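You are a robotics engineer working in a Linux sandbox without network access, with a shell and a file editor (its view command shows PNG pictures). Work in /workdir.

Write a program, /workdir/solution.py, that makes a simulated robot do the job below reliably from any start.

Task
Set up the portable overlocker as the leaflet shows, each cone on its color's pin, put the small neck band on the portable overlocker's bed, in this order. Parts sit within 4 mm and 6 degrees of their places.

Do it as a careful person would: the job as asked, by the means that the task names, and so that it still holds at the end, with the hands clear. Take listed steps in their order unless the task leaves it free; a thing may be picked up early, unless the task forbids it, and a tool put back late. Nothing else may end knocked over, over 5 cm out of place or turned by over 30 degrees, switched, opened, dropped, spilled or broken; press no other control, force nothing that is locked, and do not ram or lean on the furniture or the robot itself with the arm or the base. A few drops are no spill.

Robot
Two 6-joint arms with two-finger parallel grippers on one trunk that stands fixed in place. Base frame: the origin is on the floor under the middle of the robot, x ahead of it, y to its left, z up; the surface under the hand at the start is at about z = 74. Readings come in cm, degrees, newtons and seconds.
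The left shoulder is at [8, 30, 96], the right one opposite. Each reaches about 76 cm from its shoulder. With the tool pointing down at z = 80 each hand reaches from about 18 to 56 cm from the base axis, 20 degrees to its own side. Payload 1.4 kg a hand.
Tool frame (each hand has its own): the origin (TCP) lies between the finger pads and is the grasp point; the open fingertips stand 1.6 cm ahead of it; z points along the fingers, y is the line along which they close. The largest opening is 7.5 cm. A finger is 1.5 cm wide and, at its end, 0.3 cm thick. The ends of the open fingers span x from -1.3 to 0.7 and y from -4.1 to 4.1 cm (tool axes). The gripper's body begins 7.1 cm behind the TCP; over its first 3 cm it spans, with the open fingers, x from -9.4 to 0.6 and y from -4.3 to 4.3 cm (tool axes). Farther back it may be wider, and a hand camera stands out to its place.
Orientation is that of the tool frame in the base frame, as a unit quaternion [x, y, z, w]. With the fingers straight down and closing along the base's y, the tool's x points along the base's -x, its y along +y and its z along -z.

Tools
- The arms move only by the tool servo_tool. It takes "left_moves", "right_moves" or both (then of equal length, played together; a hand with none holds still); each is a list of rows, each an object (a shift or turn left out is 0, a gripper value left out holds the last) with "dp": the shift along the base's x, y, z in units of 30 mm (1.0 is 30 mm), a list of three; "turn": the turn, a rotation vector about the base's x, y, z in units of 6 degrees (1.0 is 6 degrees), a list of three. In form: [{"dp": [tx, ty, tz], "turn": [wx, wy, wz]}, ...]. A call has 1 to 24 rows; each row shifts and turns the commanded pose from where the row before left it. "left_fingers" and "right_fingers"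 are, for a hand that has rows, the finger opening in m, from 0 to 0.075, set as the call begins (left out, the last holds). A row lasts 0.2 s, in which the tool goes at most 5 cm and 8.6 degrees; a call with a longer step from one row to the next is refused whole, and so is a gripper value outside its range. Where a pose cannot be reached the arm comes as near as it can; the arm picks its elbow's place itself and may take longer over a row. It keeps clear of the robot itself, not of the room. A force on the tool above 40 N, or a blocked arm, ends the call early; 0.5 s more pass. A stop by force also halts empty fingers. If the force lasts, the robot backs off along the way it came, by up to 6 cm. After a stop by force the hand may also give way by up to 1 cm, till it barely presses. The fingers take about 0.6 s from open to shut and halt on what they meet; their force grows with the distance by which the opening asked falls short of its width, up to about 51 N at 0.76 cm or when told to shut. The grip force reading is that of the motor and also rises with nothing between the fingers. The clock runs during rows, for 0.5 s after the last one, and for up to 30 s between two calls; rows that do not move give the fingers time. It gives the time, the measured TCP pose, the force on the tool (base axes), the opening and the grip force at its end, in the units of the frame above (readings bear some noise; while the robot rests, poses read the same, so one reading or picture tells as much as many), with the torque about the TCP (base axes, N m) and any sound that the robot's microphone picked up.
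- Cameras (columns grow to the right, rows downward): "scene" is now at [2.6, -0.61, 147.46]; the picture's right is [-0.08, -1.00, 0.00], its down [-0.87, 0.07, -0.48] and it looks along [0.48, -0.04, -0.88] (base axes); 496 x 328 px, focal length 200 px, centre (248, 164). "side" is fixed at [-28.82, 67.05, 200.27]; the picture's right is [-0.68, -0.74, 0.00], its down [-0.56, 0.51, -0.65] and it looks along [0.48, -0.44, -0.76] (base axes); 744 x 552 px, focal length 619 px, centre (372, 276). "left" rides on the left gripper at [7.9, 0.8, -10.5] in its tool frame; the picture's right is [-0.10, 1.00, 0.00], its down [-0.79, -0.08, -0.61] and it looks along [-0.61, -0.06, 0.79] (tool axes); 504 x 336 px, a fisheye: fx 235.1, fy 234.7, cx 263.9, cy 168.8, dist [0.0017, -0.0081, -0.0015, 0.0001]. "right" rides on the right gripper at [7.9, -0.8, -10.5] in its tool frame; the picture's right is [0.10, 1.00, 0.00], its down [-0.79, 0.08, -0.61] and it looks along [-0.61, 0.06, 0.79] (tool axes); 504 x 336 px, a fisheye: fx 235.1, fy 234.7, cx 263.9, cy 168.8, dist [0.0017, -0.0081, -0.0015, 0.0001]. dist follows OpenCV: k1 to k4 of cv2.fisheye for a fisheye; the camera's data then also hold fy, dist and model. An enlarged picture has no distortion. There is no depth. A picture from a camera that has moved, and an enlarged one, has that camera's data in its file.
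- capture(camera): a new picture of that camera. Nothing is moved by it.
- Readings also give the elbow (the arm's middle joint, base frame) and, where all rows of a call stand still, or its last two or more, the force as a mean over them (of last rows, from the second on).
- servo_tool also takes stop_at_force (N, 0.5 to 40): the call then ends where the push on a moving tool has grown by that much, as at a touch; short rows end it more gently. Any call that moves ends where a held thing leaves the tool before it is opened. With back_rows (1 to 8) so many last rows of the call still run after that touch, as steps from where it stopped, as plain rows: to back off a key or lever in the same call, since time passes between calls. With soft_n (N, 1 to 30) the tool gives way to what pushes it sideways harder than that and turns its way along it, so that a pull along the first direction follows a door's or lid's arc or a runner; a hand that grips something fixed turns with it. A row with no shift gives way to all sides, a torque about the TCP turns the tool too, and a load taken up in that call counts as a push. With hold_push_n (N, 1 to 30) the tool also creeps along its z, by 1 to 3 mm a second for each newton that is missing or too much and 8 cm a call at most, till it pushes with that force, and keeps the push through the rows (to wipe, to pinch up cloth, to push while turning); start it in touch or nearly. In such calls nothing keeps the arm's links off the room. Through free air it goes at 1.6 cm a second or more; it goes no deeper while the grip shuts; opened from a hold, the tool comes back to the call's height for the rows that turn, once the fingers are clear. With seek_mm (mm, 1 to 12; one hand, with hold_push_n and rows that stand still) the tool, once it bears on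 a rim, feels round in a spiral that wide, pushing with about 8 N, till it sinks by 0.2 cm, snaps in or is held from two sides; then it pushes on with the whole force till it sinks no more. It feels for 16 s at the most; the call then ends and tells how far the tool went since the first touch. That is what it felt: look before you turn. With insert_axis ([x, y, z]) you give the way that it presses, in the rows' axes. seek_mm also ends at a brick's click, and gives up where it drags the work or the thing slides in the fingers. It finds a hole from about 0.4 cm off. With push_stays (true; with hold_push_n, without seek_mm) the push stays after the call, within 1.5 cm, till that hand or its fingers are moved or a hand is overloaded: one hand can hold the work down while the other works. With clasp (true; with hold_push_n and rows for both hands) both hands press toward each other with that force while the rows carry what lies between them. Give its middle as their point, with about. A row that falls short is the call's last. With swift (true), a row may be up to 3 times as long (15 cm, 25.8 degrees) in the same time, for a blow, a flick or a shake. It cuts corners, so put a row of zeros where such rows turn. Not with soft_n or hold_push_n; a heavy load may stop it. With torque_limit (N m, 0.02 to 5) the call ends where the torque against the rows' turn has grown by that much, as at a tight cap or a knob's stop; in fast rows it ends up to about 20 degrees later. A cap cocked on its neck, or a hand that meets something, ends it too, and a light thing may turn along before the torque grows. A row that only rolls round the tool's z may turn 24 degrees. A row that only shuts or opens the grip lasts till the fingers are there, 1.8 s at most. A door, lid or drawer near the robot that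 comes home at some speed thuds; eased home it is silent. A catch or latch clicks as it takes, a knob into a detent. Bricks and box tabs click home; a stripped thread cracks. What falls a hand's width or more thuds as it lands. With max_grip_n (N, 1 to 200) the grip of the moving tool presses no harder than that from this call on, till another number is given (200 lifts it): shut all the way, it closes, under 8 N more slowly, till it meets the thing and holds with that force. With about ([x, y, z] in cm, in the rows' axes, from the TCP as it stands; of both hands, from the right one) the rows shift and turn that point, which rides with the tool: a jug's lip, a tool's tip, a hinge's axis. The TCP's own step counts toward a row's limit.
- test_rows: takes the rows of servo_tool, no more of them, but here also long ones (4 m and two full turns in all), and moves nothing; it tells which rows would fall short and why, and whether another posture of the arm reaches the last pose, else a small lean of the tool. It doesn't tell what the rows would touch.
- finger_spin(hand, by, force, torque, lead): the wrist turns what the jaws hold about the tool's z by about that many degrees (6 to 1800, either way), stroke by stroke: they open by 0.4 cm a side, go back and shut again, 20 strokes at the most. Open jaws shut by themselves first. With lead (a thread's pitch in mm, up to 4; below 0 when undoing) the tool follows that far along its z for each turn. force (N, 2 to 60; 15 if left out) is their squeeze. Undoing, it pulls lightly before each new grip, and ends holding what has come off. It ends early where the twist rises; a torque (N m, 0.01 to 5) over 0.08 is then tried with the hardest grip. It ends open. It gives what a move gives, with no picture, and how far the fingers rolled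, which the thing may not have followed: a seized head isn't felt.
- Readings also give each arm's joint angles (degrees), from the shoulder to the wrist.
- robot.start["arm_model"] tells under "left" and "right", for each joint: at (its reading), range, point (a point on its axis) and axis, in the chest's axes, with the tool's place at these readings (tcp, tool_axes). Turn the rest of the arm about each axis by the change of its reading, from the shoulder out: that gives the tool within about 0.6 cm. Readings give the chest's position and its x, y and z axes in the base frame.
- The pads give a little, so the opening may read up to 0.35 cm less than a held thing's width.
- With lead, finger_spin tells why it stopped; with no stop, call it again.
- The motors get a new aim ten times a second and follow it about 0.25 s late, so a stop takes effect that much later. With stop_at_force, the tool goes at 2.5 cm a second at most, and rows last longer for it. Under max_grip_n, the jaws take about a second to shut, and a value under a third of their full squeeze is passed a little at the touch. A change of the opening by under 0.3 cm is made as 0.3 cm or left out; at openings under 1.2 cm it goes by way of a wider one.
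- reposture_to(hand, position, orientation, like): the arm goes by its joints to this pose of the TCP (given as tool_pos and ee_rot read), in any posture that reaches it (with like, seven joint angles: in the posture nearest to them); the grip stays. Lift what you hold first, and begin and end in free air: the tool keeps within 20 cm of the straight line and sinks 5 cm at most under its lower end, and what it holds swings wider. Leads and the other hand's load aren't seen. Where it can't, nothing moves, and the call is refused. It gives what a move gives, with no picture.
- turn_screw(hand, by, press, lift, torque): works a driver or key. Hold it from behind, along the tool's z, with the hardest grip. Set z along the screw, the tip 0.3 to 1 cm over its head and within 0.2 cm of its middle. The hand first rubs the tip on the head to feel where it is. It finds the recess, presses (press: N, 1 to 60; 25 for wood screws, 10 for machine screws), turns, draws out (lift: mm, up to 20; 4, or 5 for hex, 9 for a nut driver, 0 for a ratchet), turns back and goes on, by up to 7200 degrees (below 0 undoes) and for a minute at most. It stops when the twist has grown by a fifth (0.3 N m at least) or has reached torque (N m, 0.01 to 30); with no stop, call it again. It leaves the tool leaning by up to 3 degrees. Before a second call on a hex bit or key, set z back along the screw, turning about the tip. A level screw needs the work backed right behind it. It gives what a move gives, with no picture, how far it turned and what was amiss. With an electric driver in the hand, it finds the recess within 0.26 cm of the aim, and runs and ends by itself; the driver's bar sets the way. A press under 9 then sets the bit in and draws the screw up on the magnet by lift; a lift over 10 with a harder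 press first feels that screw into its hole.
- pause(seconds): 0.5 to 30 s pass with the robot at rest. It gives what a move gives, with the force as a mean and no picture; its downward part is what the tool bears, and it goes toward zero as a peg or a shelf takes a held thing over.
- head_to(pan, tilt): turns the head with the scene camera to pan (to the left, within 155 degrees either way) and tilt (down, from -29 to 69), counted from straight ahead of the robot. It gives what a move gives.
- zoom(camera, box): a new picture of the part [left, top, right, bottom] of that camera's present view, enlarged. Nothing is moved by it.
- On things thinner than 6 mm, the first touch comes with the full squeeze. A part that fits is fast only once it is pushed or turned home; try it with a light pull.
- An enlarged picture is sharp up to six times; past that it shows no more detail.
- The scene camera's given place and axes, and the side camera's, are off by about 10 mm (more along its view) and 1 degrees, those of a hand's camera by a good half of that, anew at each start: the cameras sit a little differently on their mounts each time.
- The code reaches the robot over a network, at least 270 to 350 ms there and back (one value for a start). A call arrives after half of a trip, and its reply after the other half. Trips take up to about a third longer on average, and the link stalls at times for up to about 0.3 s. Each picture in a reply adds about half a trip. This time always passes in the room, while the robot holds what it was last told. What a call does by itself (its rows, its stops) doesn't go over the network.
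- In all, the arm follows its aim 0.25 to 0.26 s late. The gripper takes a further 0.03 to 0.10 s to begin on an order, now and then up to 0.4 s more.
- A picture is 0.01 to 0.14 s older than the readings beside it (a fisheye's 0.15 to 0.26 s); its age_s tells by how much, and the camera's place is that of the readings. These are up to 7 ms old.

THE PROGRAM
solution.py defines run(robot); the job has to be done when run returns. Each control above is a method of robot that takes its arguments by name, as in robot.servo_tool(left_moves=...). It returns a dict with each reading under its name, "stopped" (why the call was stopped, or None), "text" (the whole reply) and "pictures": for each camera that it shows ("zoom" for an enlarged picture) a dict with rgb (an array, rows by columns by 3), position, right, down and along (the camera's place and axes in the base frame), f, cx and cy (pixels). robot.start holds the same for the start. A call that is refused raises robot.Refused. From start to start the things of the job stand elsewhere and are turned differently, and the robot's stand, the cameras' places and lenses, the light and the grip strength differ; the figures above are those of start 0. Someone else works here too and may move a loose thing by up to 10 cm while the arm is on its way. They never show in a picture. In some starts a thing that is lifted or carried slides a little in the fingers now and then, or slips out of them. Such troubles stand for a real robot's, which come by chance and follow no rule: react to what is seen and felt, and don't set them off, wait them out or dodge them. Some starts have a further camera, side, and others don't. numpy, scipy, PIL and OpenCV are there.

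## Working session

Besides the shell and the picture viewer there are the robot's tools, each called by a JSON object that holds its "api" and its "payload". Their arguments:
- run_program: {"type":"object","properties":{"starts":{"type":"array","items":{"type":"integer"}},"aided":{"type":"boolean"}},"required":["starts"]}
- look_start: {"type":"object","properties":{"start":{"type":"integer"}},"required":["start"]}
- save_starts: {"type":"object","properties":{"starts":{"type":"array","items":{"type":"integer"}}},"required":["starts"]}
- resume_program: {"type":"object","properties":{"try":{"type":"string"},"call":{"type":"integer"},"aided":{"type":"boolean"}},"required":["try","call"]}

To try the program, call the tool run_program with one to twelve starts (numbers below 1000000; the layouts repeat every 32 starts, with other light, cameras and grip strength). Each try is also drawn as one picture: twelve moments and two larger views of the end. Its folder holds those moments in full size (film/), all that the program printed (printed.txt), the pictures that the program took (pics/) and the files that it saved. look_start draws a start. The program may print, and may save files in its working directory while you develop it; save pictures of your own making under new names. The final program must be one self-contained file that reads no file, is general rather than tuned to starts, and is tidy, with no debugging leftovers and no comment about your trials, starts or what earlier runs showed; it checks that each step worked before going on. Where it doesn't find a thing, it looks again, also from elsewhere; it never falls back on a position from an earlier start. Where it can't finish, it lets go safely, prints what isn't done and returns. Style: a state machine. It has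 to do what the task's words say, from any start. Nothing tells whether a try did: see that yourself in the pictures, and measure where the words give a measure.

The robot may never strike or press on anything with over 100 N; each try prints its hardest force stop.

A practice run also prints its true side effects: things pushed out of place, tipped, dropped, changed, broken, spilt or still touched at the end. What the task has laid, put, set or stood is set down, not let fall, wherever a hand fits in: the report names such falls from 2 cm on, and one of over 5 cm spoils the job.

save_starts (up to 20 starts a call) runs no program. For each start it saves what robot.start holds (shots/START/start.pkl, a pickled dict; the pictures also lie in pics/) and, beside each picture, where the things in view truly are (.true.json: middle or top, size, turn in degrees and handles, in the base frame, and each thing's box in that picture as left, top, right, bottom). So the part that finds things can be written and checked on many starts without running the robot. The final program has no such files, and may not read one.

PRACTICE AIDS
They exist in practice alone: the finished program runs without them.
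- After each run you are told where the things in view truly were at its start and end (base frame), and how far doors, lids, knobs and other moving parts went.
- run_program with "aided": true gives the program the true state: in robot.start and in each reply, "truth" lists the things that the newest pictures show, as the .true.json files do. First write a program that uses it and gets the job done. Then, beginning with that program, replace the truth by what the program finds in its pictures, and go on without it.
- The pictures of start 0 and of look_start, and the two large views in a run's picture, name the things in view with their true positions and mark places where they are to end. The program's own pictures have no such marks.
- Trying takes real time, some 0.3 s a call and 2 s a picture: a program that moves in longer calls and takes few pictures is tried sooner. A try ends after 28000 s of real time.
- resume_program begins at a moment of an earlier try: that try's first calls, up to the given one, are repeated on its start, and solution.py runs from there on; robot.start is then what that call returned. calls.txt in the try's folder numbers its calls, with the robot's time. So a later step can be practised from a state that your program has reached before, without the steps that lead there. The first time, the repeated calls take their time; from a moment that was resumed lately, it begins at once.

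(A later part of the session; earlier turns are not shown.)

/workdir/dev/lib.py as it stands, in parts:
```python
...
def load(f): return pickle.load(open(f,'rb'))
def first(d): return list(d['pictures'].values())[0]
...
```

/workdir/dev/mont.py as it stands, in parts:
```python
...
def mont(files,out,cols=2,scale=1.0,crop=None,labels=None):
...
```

```bash
cd /workdir && cat dev/kin0.py dev/lib.py dev/grip0.py dev/arm2.py dev/x2.py dev/mont.py
```

```text
import numpy as np, pickle, time
from scipy.spatial.transform import Rotation as Rot
SIDE={'left':1,'right':-1}
def rv(v): return Rot.from_rotvec(v).as_matrix()
def Rx(a): return rv([np.radians(a),0,0])
def Ry(a): return rv([0,np.radians(a),0])
def Rz(a): return rv([0,0,np.radians(a)])
DOWN=np.diag([-1.,1,-1])
def ori(yaw=0,tilt=0,roll=0): return Rz(yaw)@Ry(-tilt)@DOWN@Rz(roll)
def fk(hand,q):
    s=SIDE[hand]; q=np.asarray(q,float)
    if len(q)==7: q=q[[0,1,3,4,5,6]]
    B=Rz(-s*q[0]); r=B[:,0]; z=B[:,2]
    d=lambda a: np.sin(np.radians(a))*r+np.cos(np.radians(a))*z
    S=np.array([6,30*s,96.])+2*r
    E=S+26.4*d(q[1]); P=E+25.224*d(q[1]+q[2]-13.76)
    th=q[1]+q[2]+q[3]; W=P+7.43*d(th)
    R=B@Ry(th-180)@DOWN@Rx(-s*(q[4]-90))@Rz(-s*q[5])
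    return W+R@np.array([4.4,0,16.6]),R,(S,E,P,W)
LIM=np.array([[-148,173],[-88,118],[2,175],[-88,88],[2,178],[-118,118.]])
def ik(hand,p,R):
    s=SIDE[hand]; W=np.asarray(p,float)-R@np.array([4.4,0,16.6])
    v=W-np.array([6,30*s,96.]); phi=np.degrees(np.arctan2(v[1],v[0]))
    L=Rz(-phi)@R; zt=L[:,2]
    th=np.degrees(np.arctan2(zt[0],zt[2]))%360
    if th>300: th-=360
    M=(Ry(th-180)@DOWN).T@L
    psi=np.degrees(np.arctan2(M[1,2],M[2,2])); N=Rx(psi)@M; rho=np.degrees(np.arctan2(N[1,0],N[0,0]))
    a=np.hypot(v[0],v[1])-2-7.43*np.sin(np.radians(th)); b=v[2]-7.43*np.cos(np.radians(th))
    c=(a*a+b*b-26.4**2-25.224**2)/(2*26.4*25.224)
    if abs(c)>1: return None
    e=np.arccos(c); q2=np.degrees(np.arctan2(a,b)-np.arctan2(25.224*np.sin(e),26.4+25.224*np.cos(e)))
    q3=np.degrees(e)+13.76
    q=np.array([-s*phi,q2,q3,th-q2-q3,90+s*psi,-s*rho])
    if (q<LIM[:,0]).any() or (q>LIM[:,1]).any(): return None
    return q
class Ex:
    def __init__(s,robot):
        s.r=robot; s.last=robot.start; s.log=[]
        s.cmd={h:s.pose(h) for h in SIDE}; s.note('start',robot.start)
    def pose(s,h): return np.array(s.last[h+'_tool_pos']),Rot.from_quat(s.last[h+'_ee_rot']).as_matrix()
    def note(s,tag,r):
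        if 'left_tool_pos' in r: s.last=r
        d={k:v for k,v in s.last.items() if k not in('pictures','truth')}
        d['pictures']=r.get('pictures',{}); d['truth']=r.get('truth'); d['tag']=tag; d['cmd']=dict(s.cmd)
        s.log.append(d); return r
    def save(s): pickle.dump(s.log,open('log.pkl','wb'))
    def rows(s,h,p,R,v=2.5,w=6):
        p0,R0=s.cmd[h]; dp=np.asarray(p,float)-p0; dr=np.degrees(Rot.from_matrix(R@R0.T).as_rotvec())
        n=max(1,int(np.ceil(max(np.linalg.norm(dp)/v,np.linalg.norm(dr)/w))))
        s.cmd[h]=(np.asarray(p,float),R)
        return [{'dp':list(dp/n/3),'turn':list(dr/n/6)}]*n
    def go(s,h,p,R=None,v=2.5,w=6,still=1,grip=None,quiet=False,**kw):
        if R is None: R=s.cmd[h][1]
        if ik(h,p,R) is None: print('NO IK',h,p); return None
        rows=s.rows(h,p,R,v,w)+[{'dp':[0,0,0]}]*still
        if grip is not None: kw[h+'_fingers']=grip/100
        for i in range(0,len(rows),24):
            r=s.note('go',s.r.servo_tool(**{h+'_moves':rows[i:i+24]},**kw))
            if r['stopped']: print('STOP',r['stopped']); break
        pm,Rm=s.pose(h)
        if not quiet: print(h,'t',r['clock'],'cmd',np.round(p,2),'err',np.round(pm-p,2),np.round(np.degrees(Rot.from_matrix(Rm@R.T).as_rotvec()),1),'F',r[h+'_force'],'open',r[h+'_opening'],r[h+'_grasp_force'],list(r['pictures']))
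        return r
    def cap(s,c,tag=''): return s.note(tag,s.r.capture(camera=c))
    def px(s,c,p):
        pic=s.view[c]; v=np.asarray(p)-pic['position']
        return np.array([v@pic['right'],v@pic['down']])/(v@pic['along'])*pic['f']+[pic['cx'],pic['cy']]
    def zoom(s,c,p,mag,tag=''):
        if not hasattr(s,'view'): s.view=dict(s.r.start['pictures'])
        u=s.px(c,p); H,W=s.view[c]['rgb'].shape[:2]; w,h=W/mag/2,H/mag/2
        u=np.clip(u,[w,h],[W-w,H-h])
        return s.note(tag,s.r.zoom(camera=c,box=[float(u[0]-w),float(u[1]-h),float(u[0]+w),float(u[1]+h)]))
import glob,os
import resource; resource.setrlimit(resource.RLIMIT_AS,(3000<<20,3000<<20)); os.environ["OPENBLAS_NUM_THREADS"]="1"
for f in sorted(glob.glob('/workdir/src/[a-e]_*.py')): exec(compile(open(f).read(),f,'exec'))
import pickle,sys,time,json
sys.path.insert(0,'/workdir/dev')
from mont import mont
np.set_printoptions(suppress=True,precision=2,linewidth=170)
def draw(pic,bodies,scale=1,others=(),gamma=1,shade=True):
    im=(255*(pic.rgb[...,::-1]/255.)**gamma).astype(np.uint8)
    if shade: im[pic.free==0,1]=np.minimum(im[pic.free==0,1],235)+20
    im=cv2.resize(im,None,fx=scale,fy=scale,interpolation=cv2.INTER_CUBIC)
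    for b in bodies:
        e=Edges(pic,b,[o for o in bodies if o is not b]+list(others),b.pose.p)
        for u,w in zip(e.pixels,e.crease):
            cv2.circle(im,tuple(np.round(((u+.5)*scale-.5)*8).astype(int)),7,(255,255,0) if w else (255,0,255),-1,cv2.LINE_AA,3)
    return im
def load(f): return pickle.load(open(f,'rb'))
def first(d): return list(d['pictures'].values())[0]
def toolpose(d,h): return Pose(d[h+'_tool_pos'],Rotation.from_quat(d[h+'_ee_rot']).as_matrix())
def finger_hulls(opening):
    out=[]
    prof=[(1.6,-.5,0,.25),(-1.5,-2.4,0,.8),(-4,-4.8,0,1.8),(-6,-8.6,.1,2.7),(-8,-8.6,.1,2.7)]
    for s in(1,-1):
        for a,b in zip(prof,prof[1:]):
            out.append(np.array([(x,s*(opening/2+y),z) for z,xb,y0,y1 in(a,b) for x in(xb,.6) for y in(y0,y1)]))
    w=max(4.4,opening/2+1)
    out.append(np.array([(x,y,z) for x in(-9,.6) for y in(-w,w) for z in(-6.7,-9.9)]))
    out.append(np.array([(x,y,z) for x in(-7,-1.4) for y in(-3,3) for z in(-9,-16)]))
    return out
def cover_gripper(pic,tool,opening,margin):
    for c in finger_hulls(opening):
        mid=(c[:,None]+c[None])/2
        pic.cover(tool(mid.reshape(-1,3)),margin)
src=open('/workdir/dev/arm1.py').read(); exec(src[:src.index('for st in OFF:')].replace("    print(h,np.mean","    0 and print(h,np.mean"))
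from scipy.optimize import minimize
def jac(h,q):
    T=F(h,q); return np.array([T.twist_to(F(h,q+np.eye(6)[j]*.01))/.01 for j in range(6)]).T
def feats(h,q,d):
    T=F(h,q); J=jac(h,q); tq=torques(h,q); G={}
    for j in range(6): G[f'dq{j}']=J[:,[j]]
    for j in range(1,5): G[f'grav{j}']=J[:,[j]]*tq[j]
    for j in range(6): G[f'sin{j}']=J[:,[j]]*np.array([np.sin(np.radians(q[j])),np.cos(np.radians(q[j]))])
    cq=kin0.ik(h,*d['cmd'][h]); e=cq-q
    for j in range(6): G[f'lag{j}']=J[:,[j]]*np.tanh(e[j]/.1)
    z=np.zeros((3,3))
    G['tshift']=np.vstack([T.R,z]); G['trot']=np.vstack([z,T.R]); G['bshift']=np.vstack([np.eye(3),z])
    G['brot']=np.vstack([np.radians(np.cross(np.eye(3),T.p-[6,30*kin0.SIDE[h],92]).T),np.eye(3)])
    G['wrot']=np.vstack([z,np.eye(3)])
    _,_,(S,E,P,W)=kin0.fk(h,q)
    G['link']=np.vstack([np.array([unit(E-S),unit(P-E),unit(W-P)]).T,z])
    for j in range(6): G[f'rq{j}']=np.r_[np.zeros(3),J[3:,j]][:,None]
    return G
DS=[]
for st in OFF:
  for h in('left','right'):
    D=[a for a in A if a[0]==st and a[1]==h and a[7]>.6]; y=[];Gs=[];Ns=[]
    for a in D:
        T=Pose(a[3]+OFF[st],a[4])@MOUNT[h].inv(); q=kin0.ik(h,T.p,T.R); tt=Pose(a[5]+OFF[st],a[6])@MOUNT[h].inv()
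        y.append(T.twist_to(tt)); Gs.append(feats(h,q,a[2])); Ns.append(np.linalg.inv(a[8]))
    DS.append((st,h,np.concatenate(y),{k:np.vstack([g[k] for g in Gs]) for k in Gs[0]},Ns))
keys=list(DS[0][3]); 
from scipy.linalg import block_diag
KK=[[g[k]@g[k].T for k in keys]+[np.kron(np.eye(len(N)),np.diag([1,1,1,0,0,0.])),np.kron(np.eye(len(N)),np.diag([0,0,0,1,1,1.])),block_diag(*N)] for _,_,_,g,N in DS]
names=keys+['np','nr','meas']
def nll(x):
    s=np.exp(2*x); v=0; gr=np.zeros(len(x))
    for (st,h,y,g,N),K in zip(DS,KK):
        C=sum(a*k for a,k in zip(s,K)); Ci=np.linalg.inv(C); al=Ci@y; v+=.5*y@al+.5*np.linalg.slogdet(C)[1]
        Wm=Ci-np.outer(al,al); gr+=np.array([(Wm*k).sum()*a for a,k in zip(s,K)])
    return v,gr
r=minimize(nll,np.full(len(names),-1.),jac=True,method='L-BFGS-B',bounds=[(-6,2)]*len(names)); s=np.exp(r.x)
print(r.fun,{k:round(float(v),2) for k,v in zip(names,s) if v>.02})
for (st,h,y,g,N),K in zip(DS,KK):
    C=sum(a*a*k for a,k in zip(s,K)); Ci=np.linalg.inv(C); al=Ci@y
    loo=np.array([np.linalg.solve(Ci[i:i+6,i:i+6],al[i:i+6]) for i in range(0,len(y),6)])
    print(st,h[0],'loo',np.sqrt((loo**2).mean(0)),' '.join(f"{k}{np.round(s[j]**2*g[k].T@al,1)}" for j,k in enumerate(keys) if s[j]>.25))
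print(np.sqrt(np.diag(np.mean([n for d in DS for n in d[4]],0))))
def run(robot):
    e=Ex(robot); rng=np.random.default_rng(1)
    bed=[t for t in robot.start['truth'] if 'top' in t][0]['top']; off=np.array([bed[0]-31.7,bed[1]+3.3,0])
    def ok(h,p,R):
        q=ik(h,p,R)
        if q is None or (q<LIM[:,0]+5).any() or (q>LIM[:,1]-5).any(): return False
        cam=p+R@[7.9,0,-10.5]
        return cam[0]>17 or abs(abs(cam[1])-30)>14 and cam[0]>13
    try:
        p=e.cmd['left'][0]; e.go('left',[p[0]-2,p[1],100],quiet=True); e.go('left',[20,50,100],ori(50,0),quiet=True)
        p=e.cmd['right'][0]; e.go('right',[p[0]*.7,p[1]*.85,95],quiet=True); e.go('right',[15,-50,100],ori(-60,0),quiet=True)
        e.cap('scene','scene')
        for n,p,m in [('machine',[41,0,84],3),('near',[33,8,76],6),('far',[50,8,76],6),('tray',[42,-12,78],5),('ext',[51,-33,78],4.5),('hold',[31,31,76],5),('cones',[53,28,80],4.5),('band',[31,-29,74],6)]:
            e.zoom('scene',np.array(p)+off,m,'scene_'+n)
        for h in SIDE:
            s=SIDE[h]
            e.go(h,[30,26*s,100],ori(-10*s,0),quiet=True)
            for g in(7.5,4,1,7.5):
                e.go(h,e.cmd[h][0],grip=g,still=4,quiet=True); e.cap(h,'fing')
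            n=0
            while n<14:
                if h=='left': p=rng.uniform([24,10,94],[50,26,101])+off; R=ori(rng.uniform(-75,15),rng.uniform(0,45),rng.uniform(-20,20))
                else: p=rng.uniform([22,-28,92],[31,-6,100])+off; R=ori(rng.uniform(0,80),rng.uniform(0,40),rng.uniform(-20,20))
                cam=p+R@[7.9,0,-10.5]; al=R@[-.61,0,.79]; v=np.array([36,12 if s>0 else -5,78])+off-cam
                if not ok(h,p,R) or al@v/np.linalg.norm(v)<.75 or (R@[.79,0,.61])@v<0: continue
                n+=1; e.go(h,p,R,still=2,quiet=True); e.cap(h,'view')
            if h=='left' and robot.start['left_tool_pos'][0]==39.69:
                e.go(h,[30,24,104],ori(-20,20)); e.go(h,[33,10,114],ori(-70,85))
                for r in(-100,-50,0,45):
                    e.go(h,[33,10,114],ori(-70,85,r),still=2); e.zoom('scene',[31,17,114],3.6,'grip')
                e.go(h,[33,10,114],grip=0,still=4); e.zoom('scene',[31,17,114],3.6,'grip')
                e.go(h,[33,10,114],ori(-70,85,-50),still=2); e.zoom('scene',[31,17,114],3.6,'grip')
                e.go(h,[33,10,114],ori(-70,85),grip=7.5); e.go(h,[30,24,104],ori(-20,20))
            e.go(h,[26,28*s,100],ori(0,0),quiet=True)
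            e.go(h,[17,50*s,100],ori(55*s,0),quiet=True)
    finally: e.save()
import sys,cv2,numpy as np
def mont(files,out,cols=2,scale=1.0,crop=None,labels=None):
    ims=[]
    for i,f in enumerate(files):
        im=cv2.imread(f) if isinstance(f,str) else f
        if im is None: im=np.zeros((100,100,3),np.uint8)
        if crop: im=im[crop[1]:crop[3],crop[0]:crop[2]]
        im=cv2.resize(im,None,fx=scale,fy=scale,interpolation=cv2.INTER_CUBIC if scale>1 else cv2.INTER_AREA)
        lab=labels[i] if labels else (f[-32:] if isinstance(f,str) else str(i))
        cv2.putText(im,lab,(3,12),cv2.FONT_HERSHEY_SIMPLEX,0.4,(0,255,255),1)
        ims.append(im)
    h=max(i.shape[0] for i in ims);w=max(i.shape[1] for i in ims)
    rows=(len(ims)+cols-1)//cols
    M=np.zeros((rows*h,cols*w,3),np.uint8)
    for k,i in enumerate(ims):
        M[k//cols*h:k//cols*h+i.shape[0],k%cols*w:k%cols*w+i.shape[1]]=i
    cv2.imwrite(out,M)
if __name__=='__main__':
    mont(sys.argv[4:],sys.argv[1],int(sys.argv[2]),float(sys.argv[3]))
```

View /workdir/start0/pics/000_scene.png

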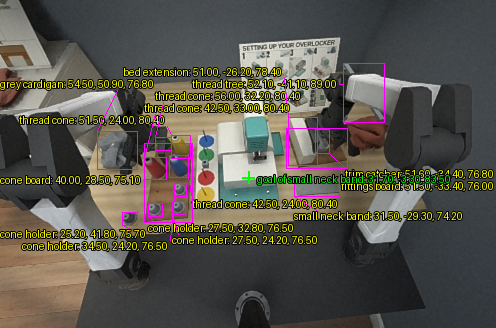

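View /workdir/start0/pics/000_side.png

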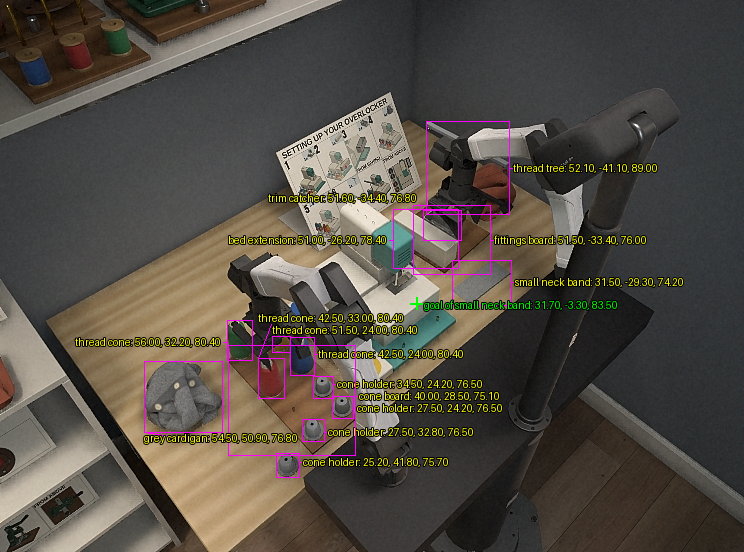

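```bash
cd /workdir && ls runs/004_start0/pics runs/001_start0/pics | head -100; cat > tmp/t.py <<'E'
exec(open('/workdir/dev/lib.py').read())
L=load('runs/004_start0/log.pkl')
print([(i,d['tag'],list(d['pictures'])) for i,d in enumerate(L) if d['pictures']])
E
timeout 100 python tmp/t.py
```

```text
runs/001_start0/pics:
000_left.json
000_left.png
000_right.json
000_right.png
000_scene.json
000_scene.png
000_side.json
000_side.png
001_zoom.json
001_zoom.png
002_zoom.json
002_zoom.png
003_zoom.json
003_zoom.png
004_zoom.json
004_zoom.png
006_scene.json
006_scene.png

runs/004_start0/pics:
000_left.json
000_left.png
000_right.json
000_right.png
000_scene.json
000_scene.png
000_side.json
000_side.png
009_scene.json
009_scene.png
010_zoom.json
010_zoom.png
011_zoom.json
011_zoom.png
012_zoom.json
012_zoom.png
013_zoom.json
013_zoom.png
014_zoom.json
014_zoom.png
015_zoom.json
015_zoom.png
016_zoom.json
016_zoom.png
017_zoom.json
017_zoom.png
018_zoom.json
018_zoom.png
019_zoom.json
019_zoom.png
020_zoom.json
020_zoom.png
022_side.json
022_side.png
023_zoom.json
023_zoom.png
024_zoom.json
024_zoom.png
025_zoom.json
025_zoom.png
026_zoom.json
026_zoom.png
027_zoom.json
027_zoom.png
028_zoom.json
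028_zoom.png
029_zoom.json
029_zoom.png
030_zoom.json
030_zoom.png
031_zoom.json
031_zoom.png
032_zoom.json
032_zoom.png
034_zoom.json
034_zoom.png
036_left.json
036_left.png
037_zoom.json
037_zoom.png
039_zoom.json
039_zoom.png
041_left.json
041_left.png
042_zoom.json
042_zoom.png
043_zoom.json
043_zoom.png
046_left.json
046_left.png
047_zoom.json
047_zoom.png
048_zoom.json
048_zoom.png
050_left.json
050_left.png
051_zoom.json
051_zoom.png
052_zoom.json
[(0, 'start', ['scene', 'right', 'left', 'side']), (7, 'scene', ['scene']), (8, 'scene_machine', ['zoom']), (9, 'scene_near', ['zoom']), (10, 'scene_far', ['zoom']), (11, 'scene_bed', ['zoom']), (12, 'scene_head', ['zoom']), (13, 'scene_tray', ['zoom']), (14, 'scene_ext', ['zoom']), (15, 'scene_tree', ['zoom']), (16, 'scene_treetop', ['zoom']), (17, 'scene_hold', ['zoom']), (18, 'scene_cones', ['zoom']), (19, 'side', ['side']), (20, 'side_machine', ['zoom']), (21, 'side_near', ['zoom']), (22, 'side_far', ['zoom']), (23, 'side_bed', ['zoom']), (24, 'side_head', ['zoom']), (25, 'side_tray', ['zoom']), (26, 'side_ext', ['zoom']), (27, 'side_tree', ['zoom']), (28, 'side_treetop', ['zoom']), (29, 'side_hold', ['zoom']), (30, 'side_cones', ['zoom']), (32, 'hl', ['left']), (33, 'gl_scene', ['zoom']), (34, 'gl_side', ['zoom']), (36, 'hl', ['left']), (37, 'gl_scene', ['zoom']), (38, 'gl_side', ['zoom']), (40, 'hl', ['left']), (41, 'gl_scene', ['zoom']), (42, 'gl_side', ['zoom']), (44, 'hl', ['left']), (45, 'gl_scene', ['zoom']), (46, 'gl_side', ['zoom']), (48, 'hl', ['left']), (49, 'gl_scene', ['zoom']), (50, 'gl_side', ['zoom']), (52, 'hl', ['left']), (53, 'gl_scene', ['zoom']), (54, 'gl_side', ['zoom']), (56, 'hl', ['left']), (57, 'gl_scene', ['zoom']), (58, 'gl_side', ['zoom']), (60, 'hl', ['left']), (61, 'gl_scene', ['zoom']),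 (62, 'gl_side', ['zoom']), (64, 'hl', ['left']), (65, 'gl_scene', ['zoom']), (66, 'gl_side', ['zoom']), (95, 'hr', ['right']), (96, 'gr_scene', ['zoom']), (98, 'hr', ['right']), (99, 'gr_scene', ['zoom']), (101, 'hr', ['right']), (102, 'gr_scene', ['zoom']), (104, 'hr', ['right']), (105, 'gr_scene', ['zoom']), (107, 'hr', ['right']), (108, 'gr_scene', ['zoom']), (110, 'hr', ['right']), (111, 'gr_scene', ['zoom']), (112, 'hz', ['zoom'])]
```

```bash
cd /workdir && cat > tmp/t.py <<'E'
exec(open('/workdir/dev/lib.py').read())
L=load('runs/004_start0/log.pkl')
ims=[first(L[i])['rgb'][...,::-1].copy() for i in (7,8,13,14,15,16,17,18)]
mont(ims,'tmp/m1.png',3,1.0)
ims=[first(L[i])['rgb'][...,::-1].copy() for i in (20,25,26,27)]
mont(ims,'tmp/m2.png',2,1.0)
E
timeout 100 python tmp/t.py; python dev/mont.py tmp/m3.png 2 1.5 runs/001_start0/pics/00[1-4]_zoom.png
```

```text
(no output)
```

View /workdir/tmp/m1.png

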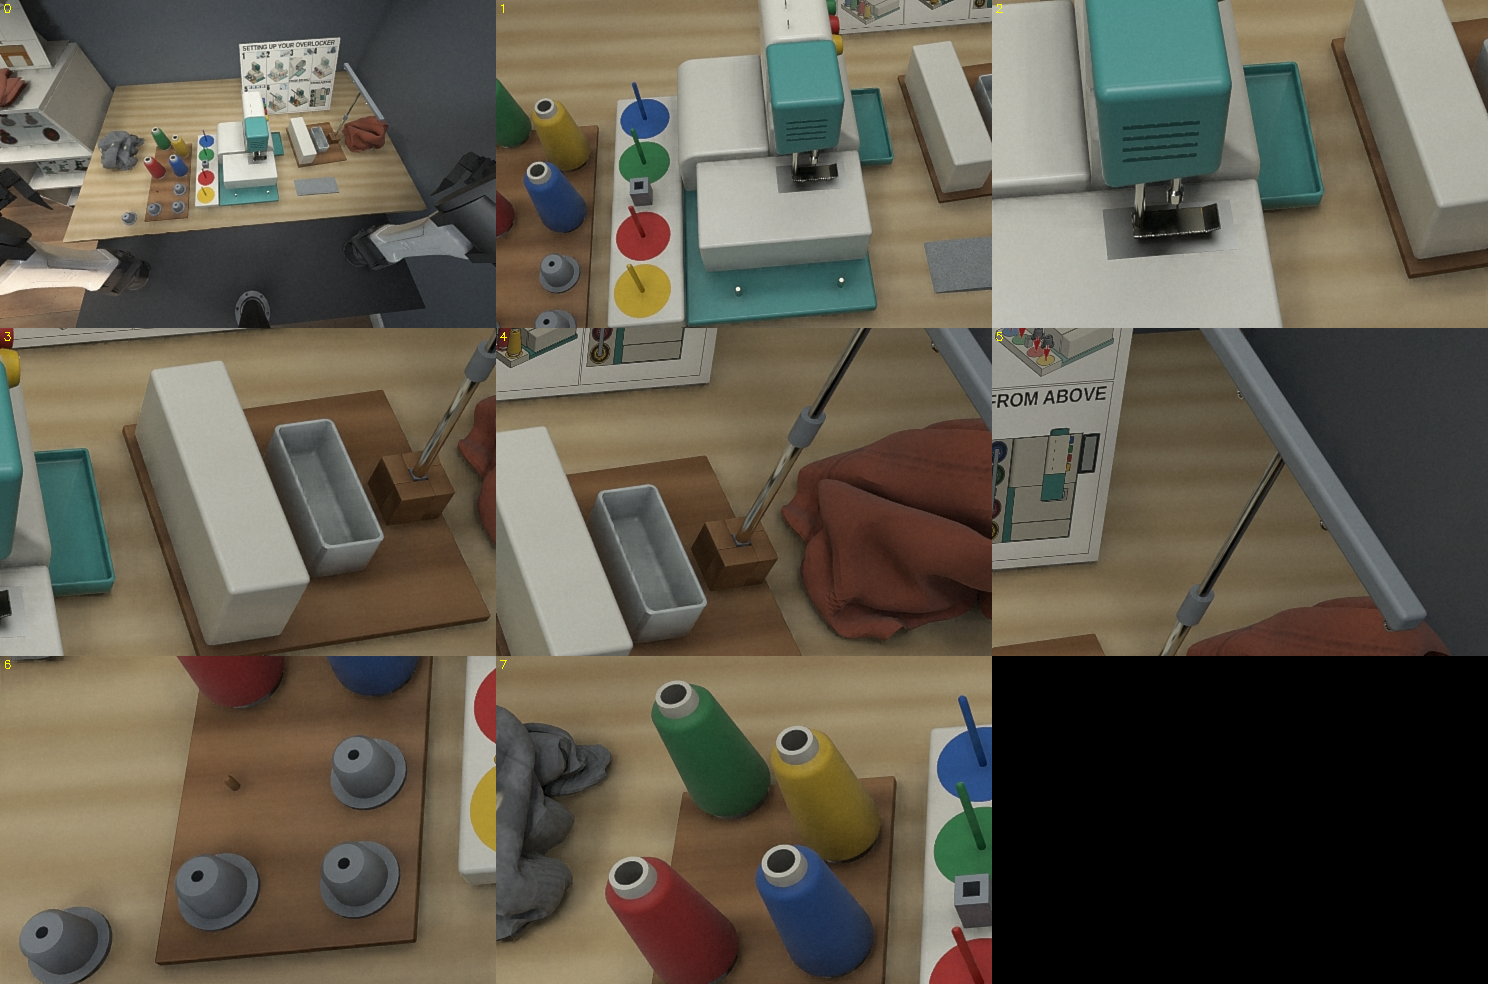

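View /workdir/tmp/m2.png

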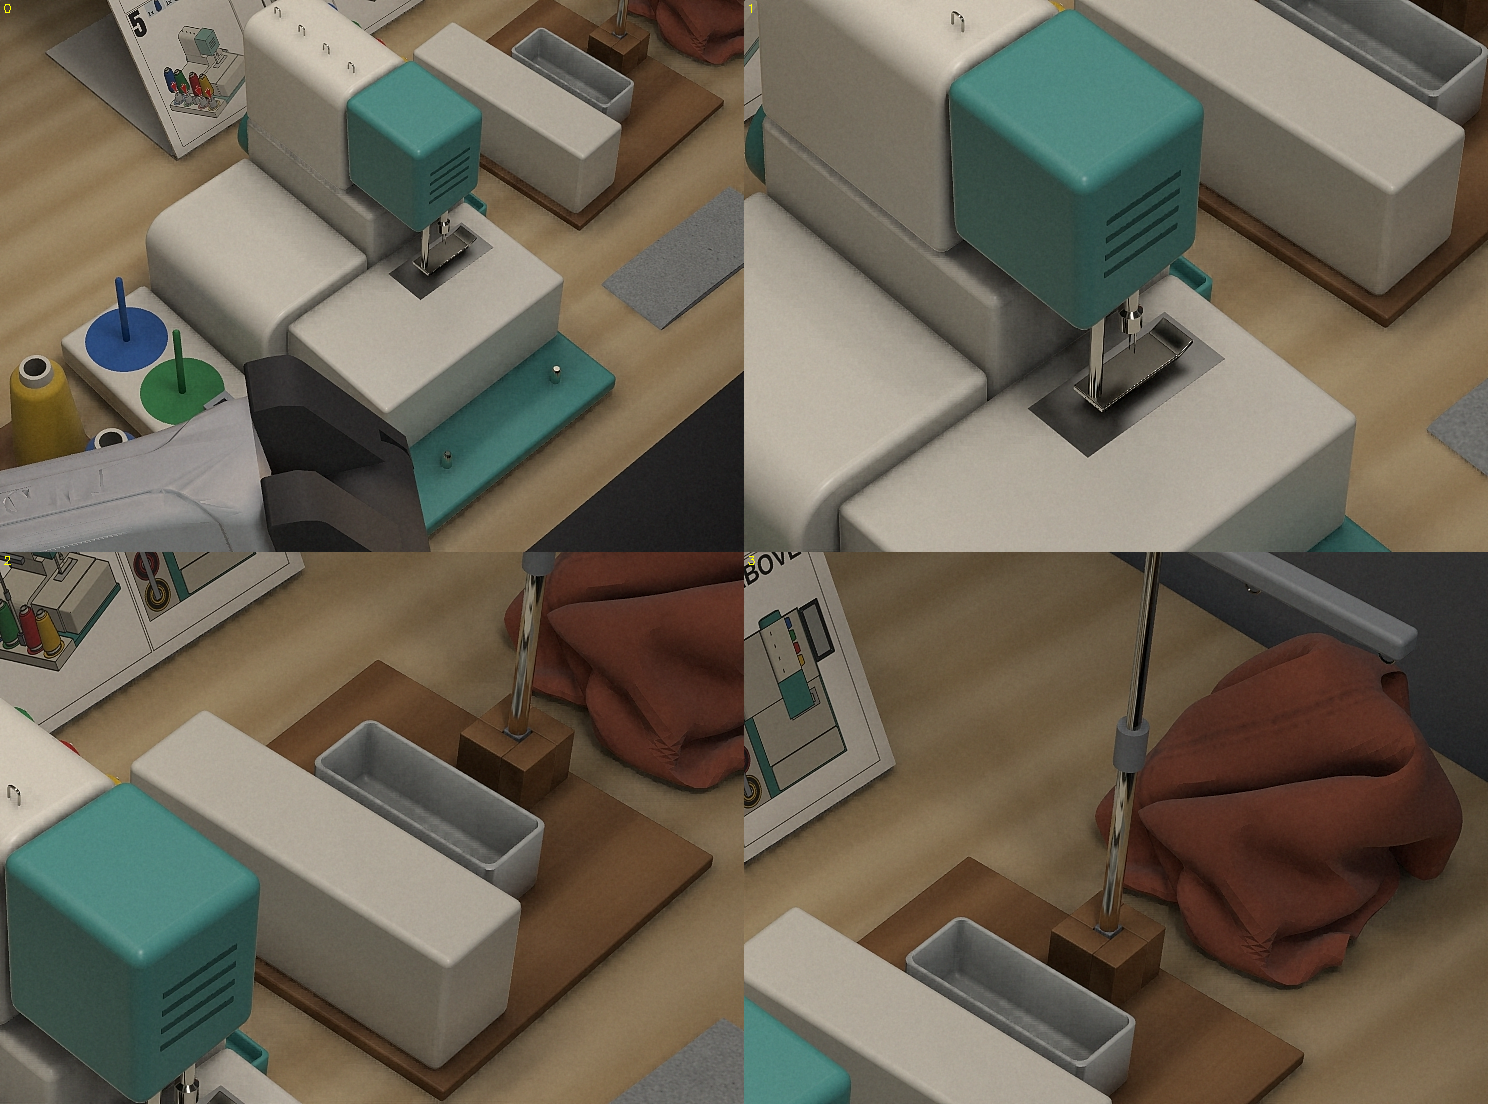

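View /workdir/tmp/m3.png

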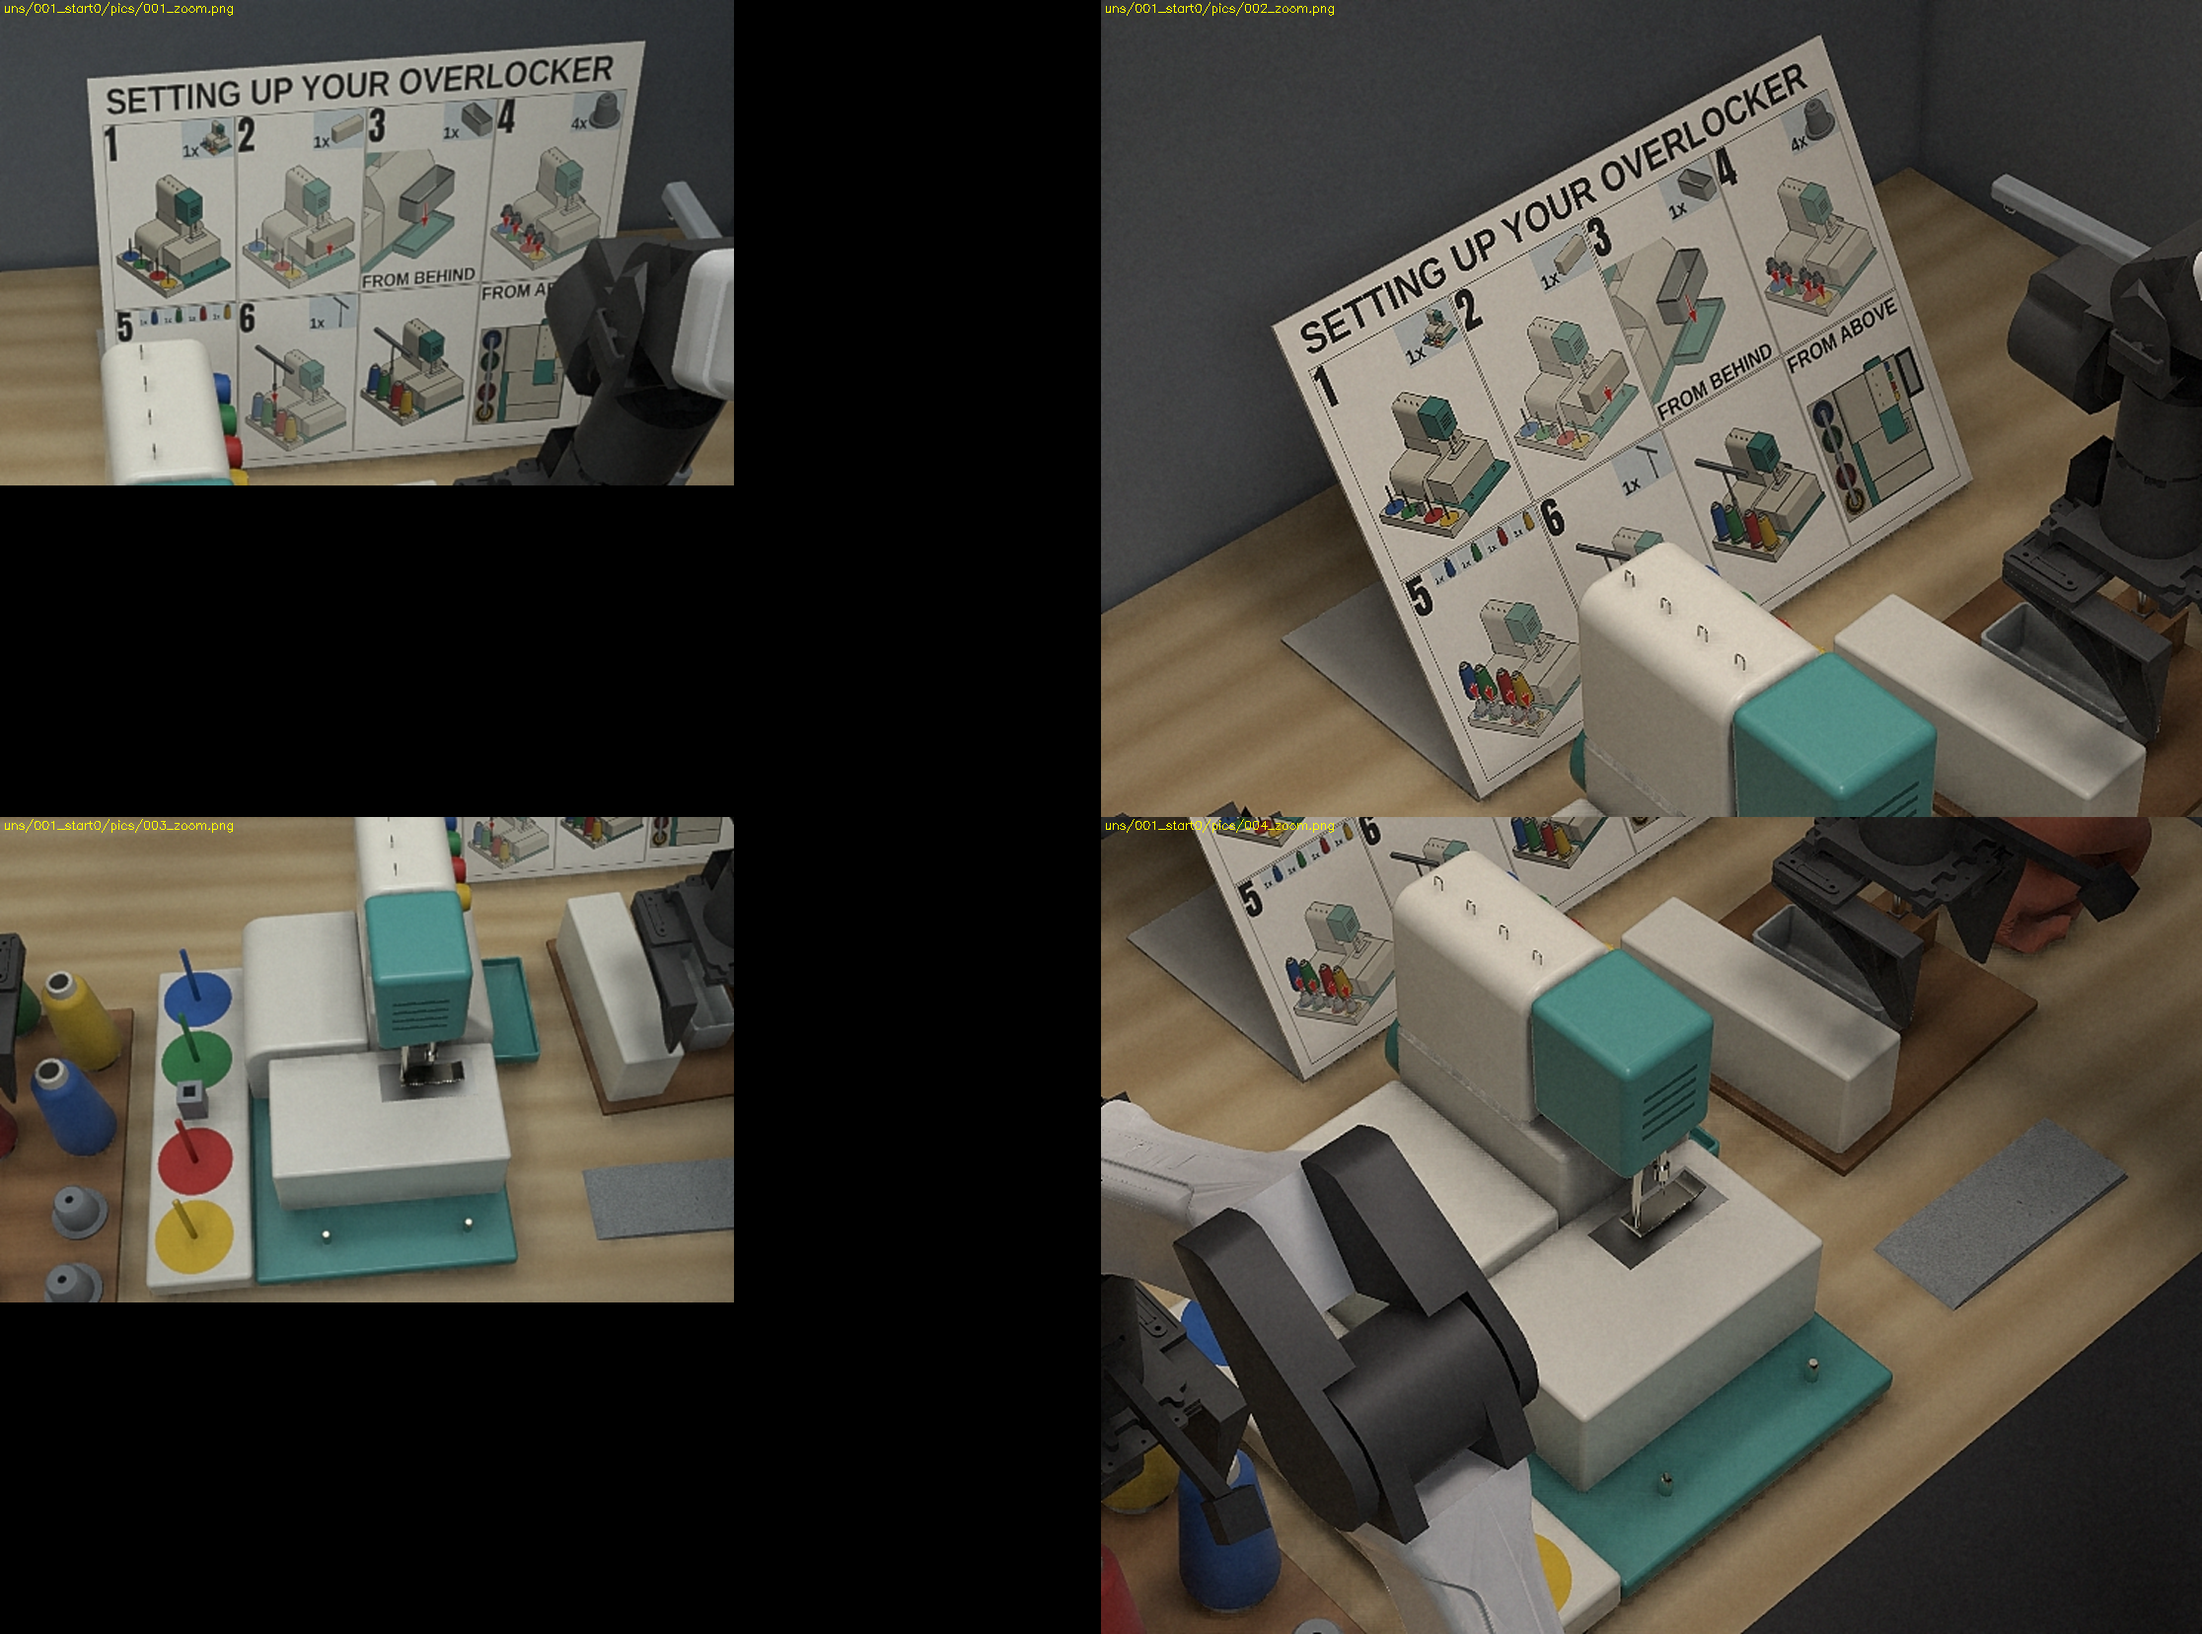

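```bash
cd /workdir && cat > tmp/t.py <<'E'
exec(open('/workdir/dev/lib.py').read())
ims=[]
for st in (0,3):
    L=load(f'runs/005_start{st}/log.pkl')
    F=[d for d in L if d['tag']=='fing']
    for d in F[:3]+F[4:7]:
        h=list(d['pictures'])[0]
        if st==3 and h=='left': continue
        im=first(d)['rgb'][...,::-1]; ims.append((255*(im/255.)**.6).astype(np.uint8)); print(h,d[h+'_opening'])
mont(ims,'tmp/m1.png',3,1.2)
E
timeout 100 python tmp/t.py
```

```text
left 7.5
left 4.0
left 1.0
right 7.5
right 4.0
right 1.0
right 7.5
right 3.99
right 0.99
```

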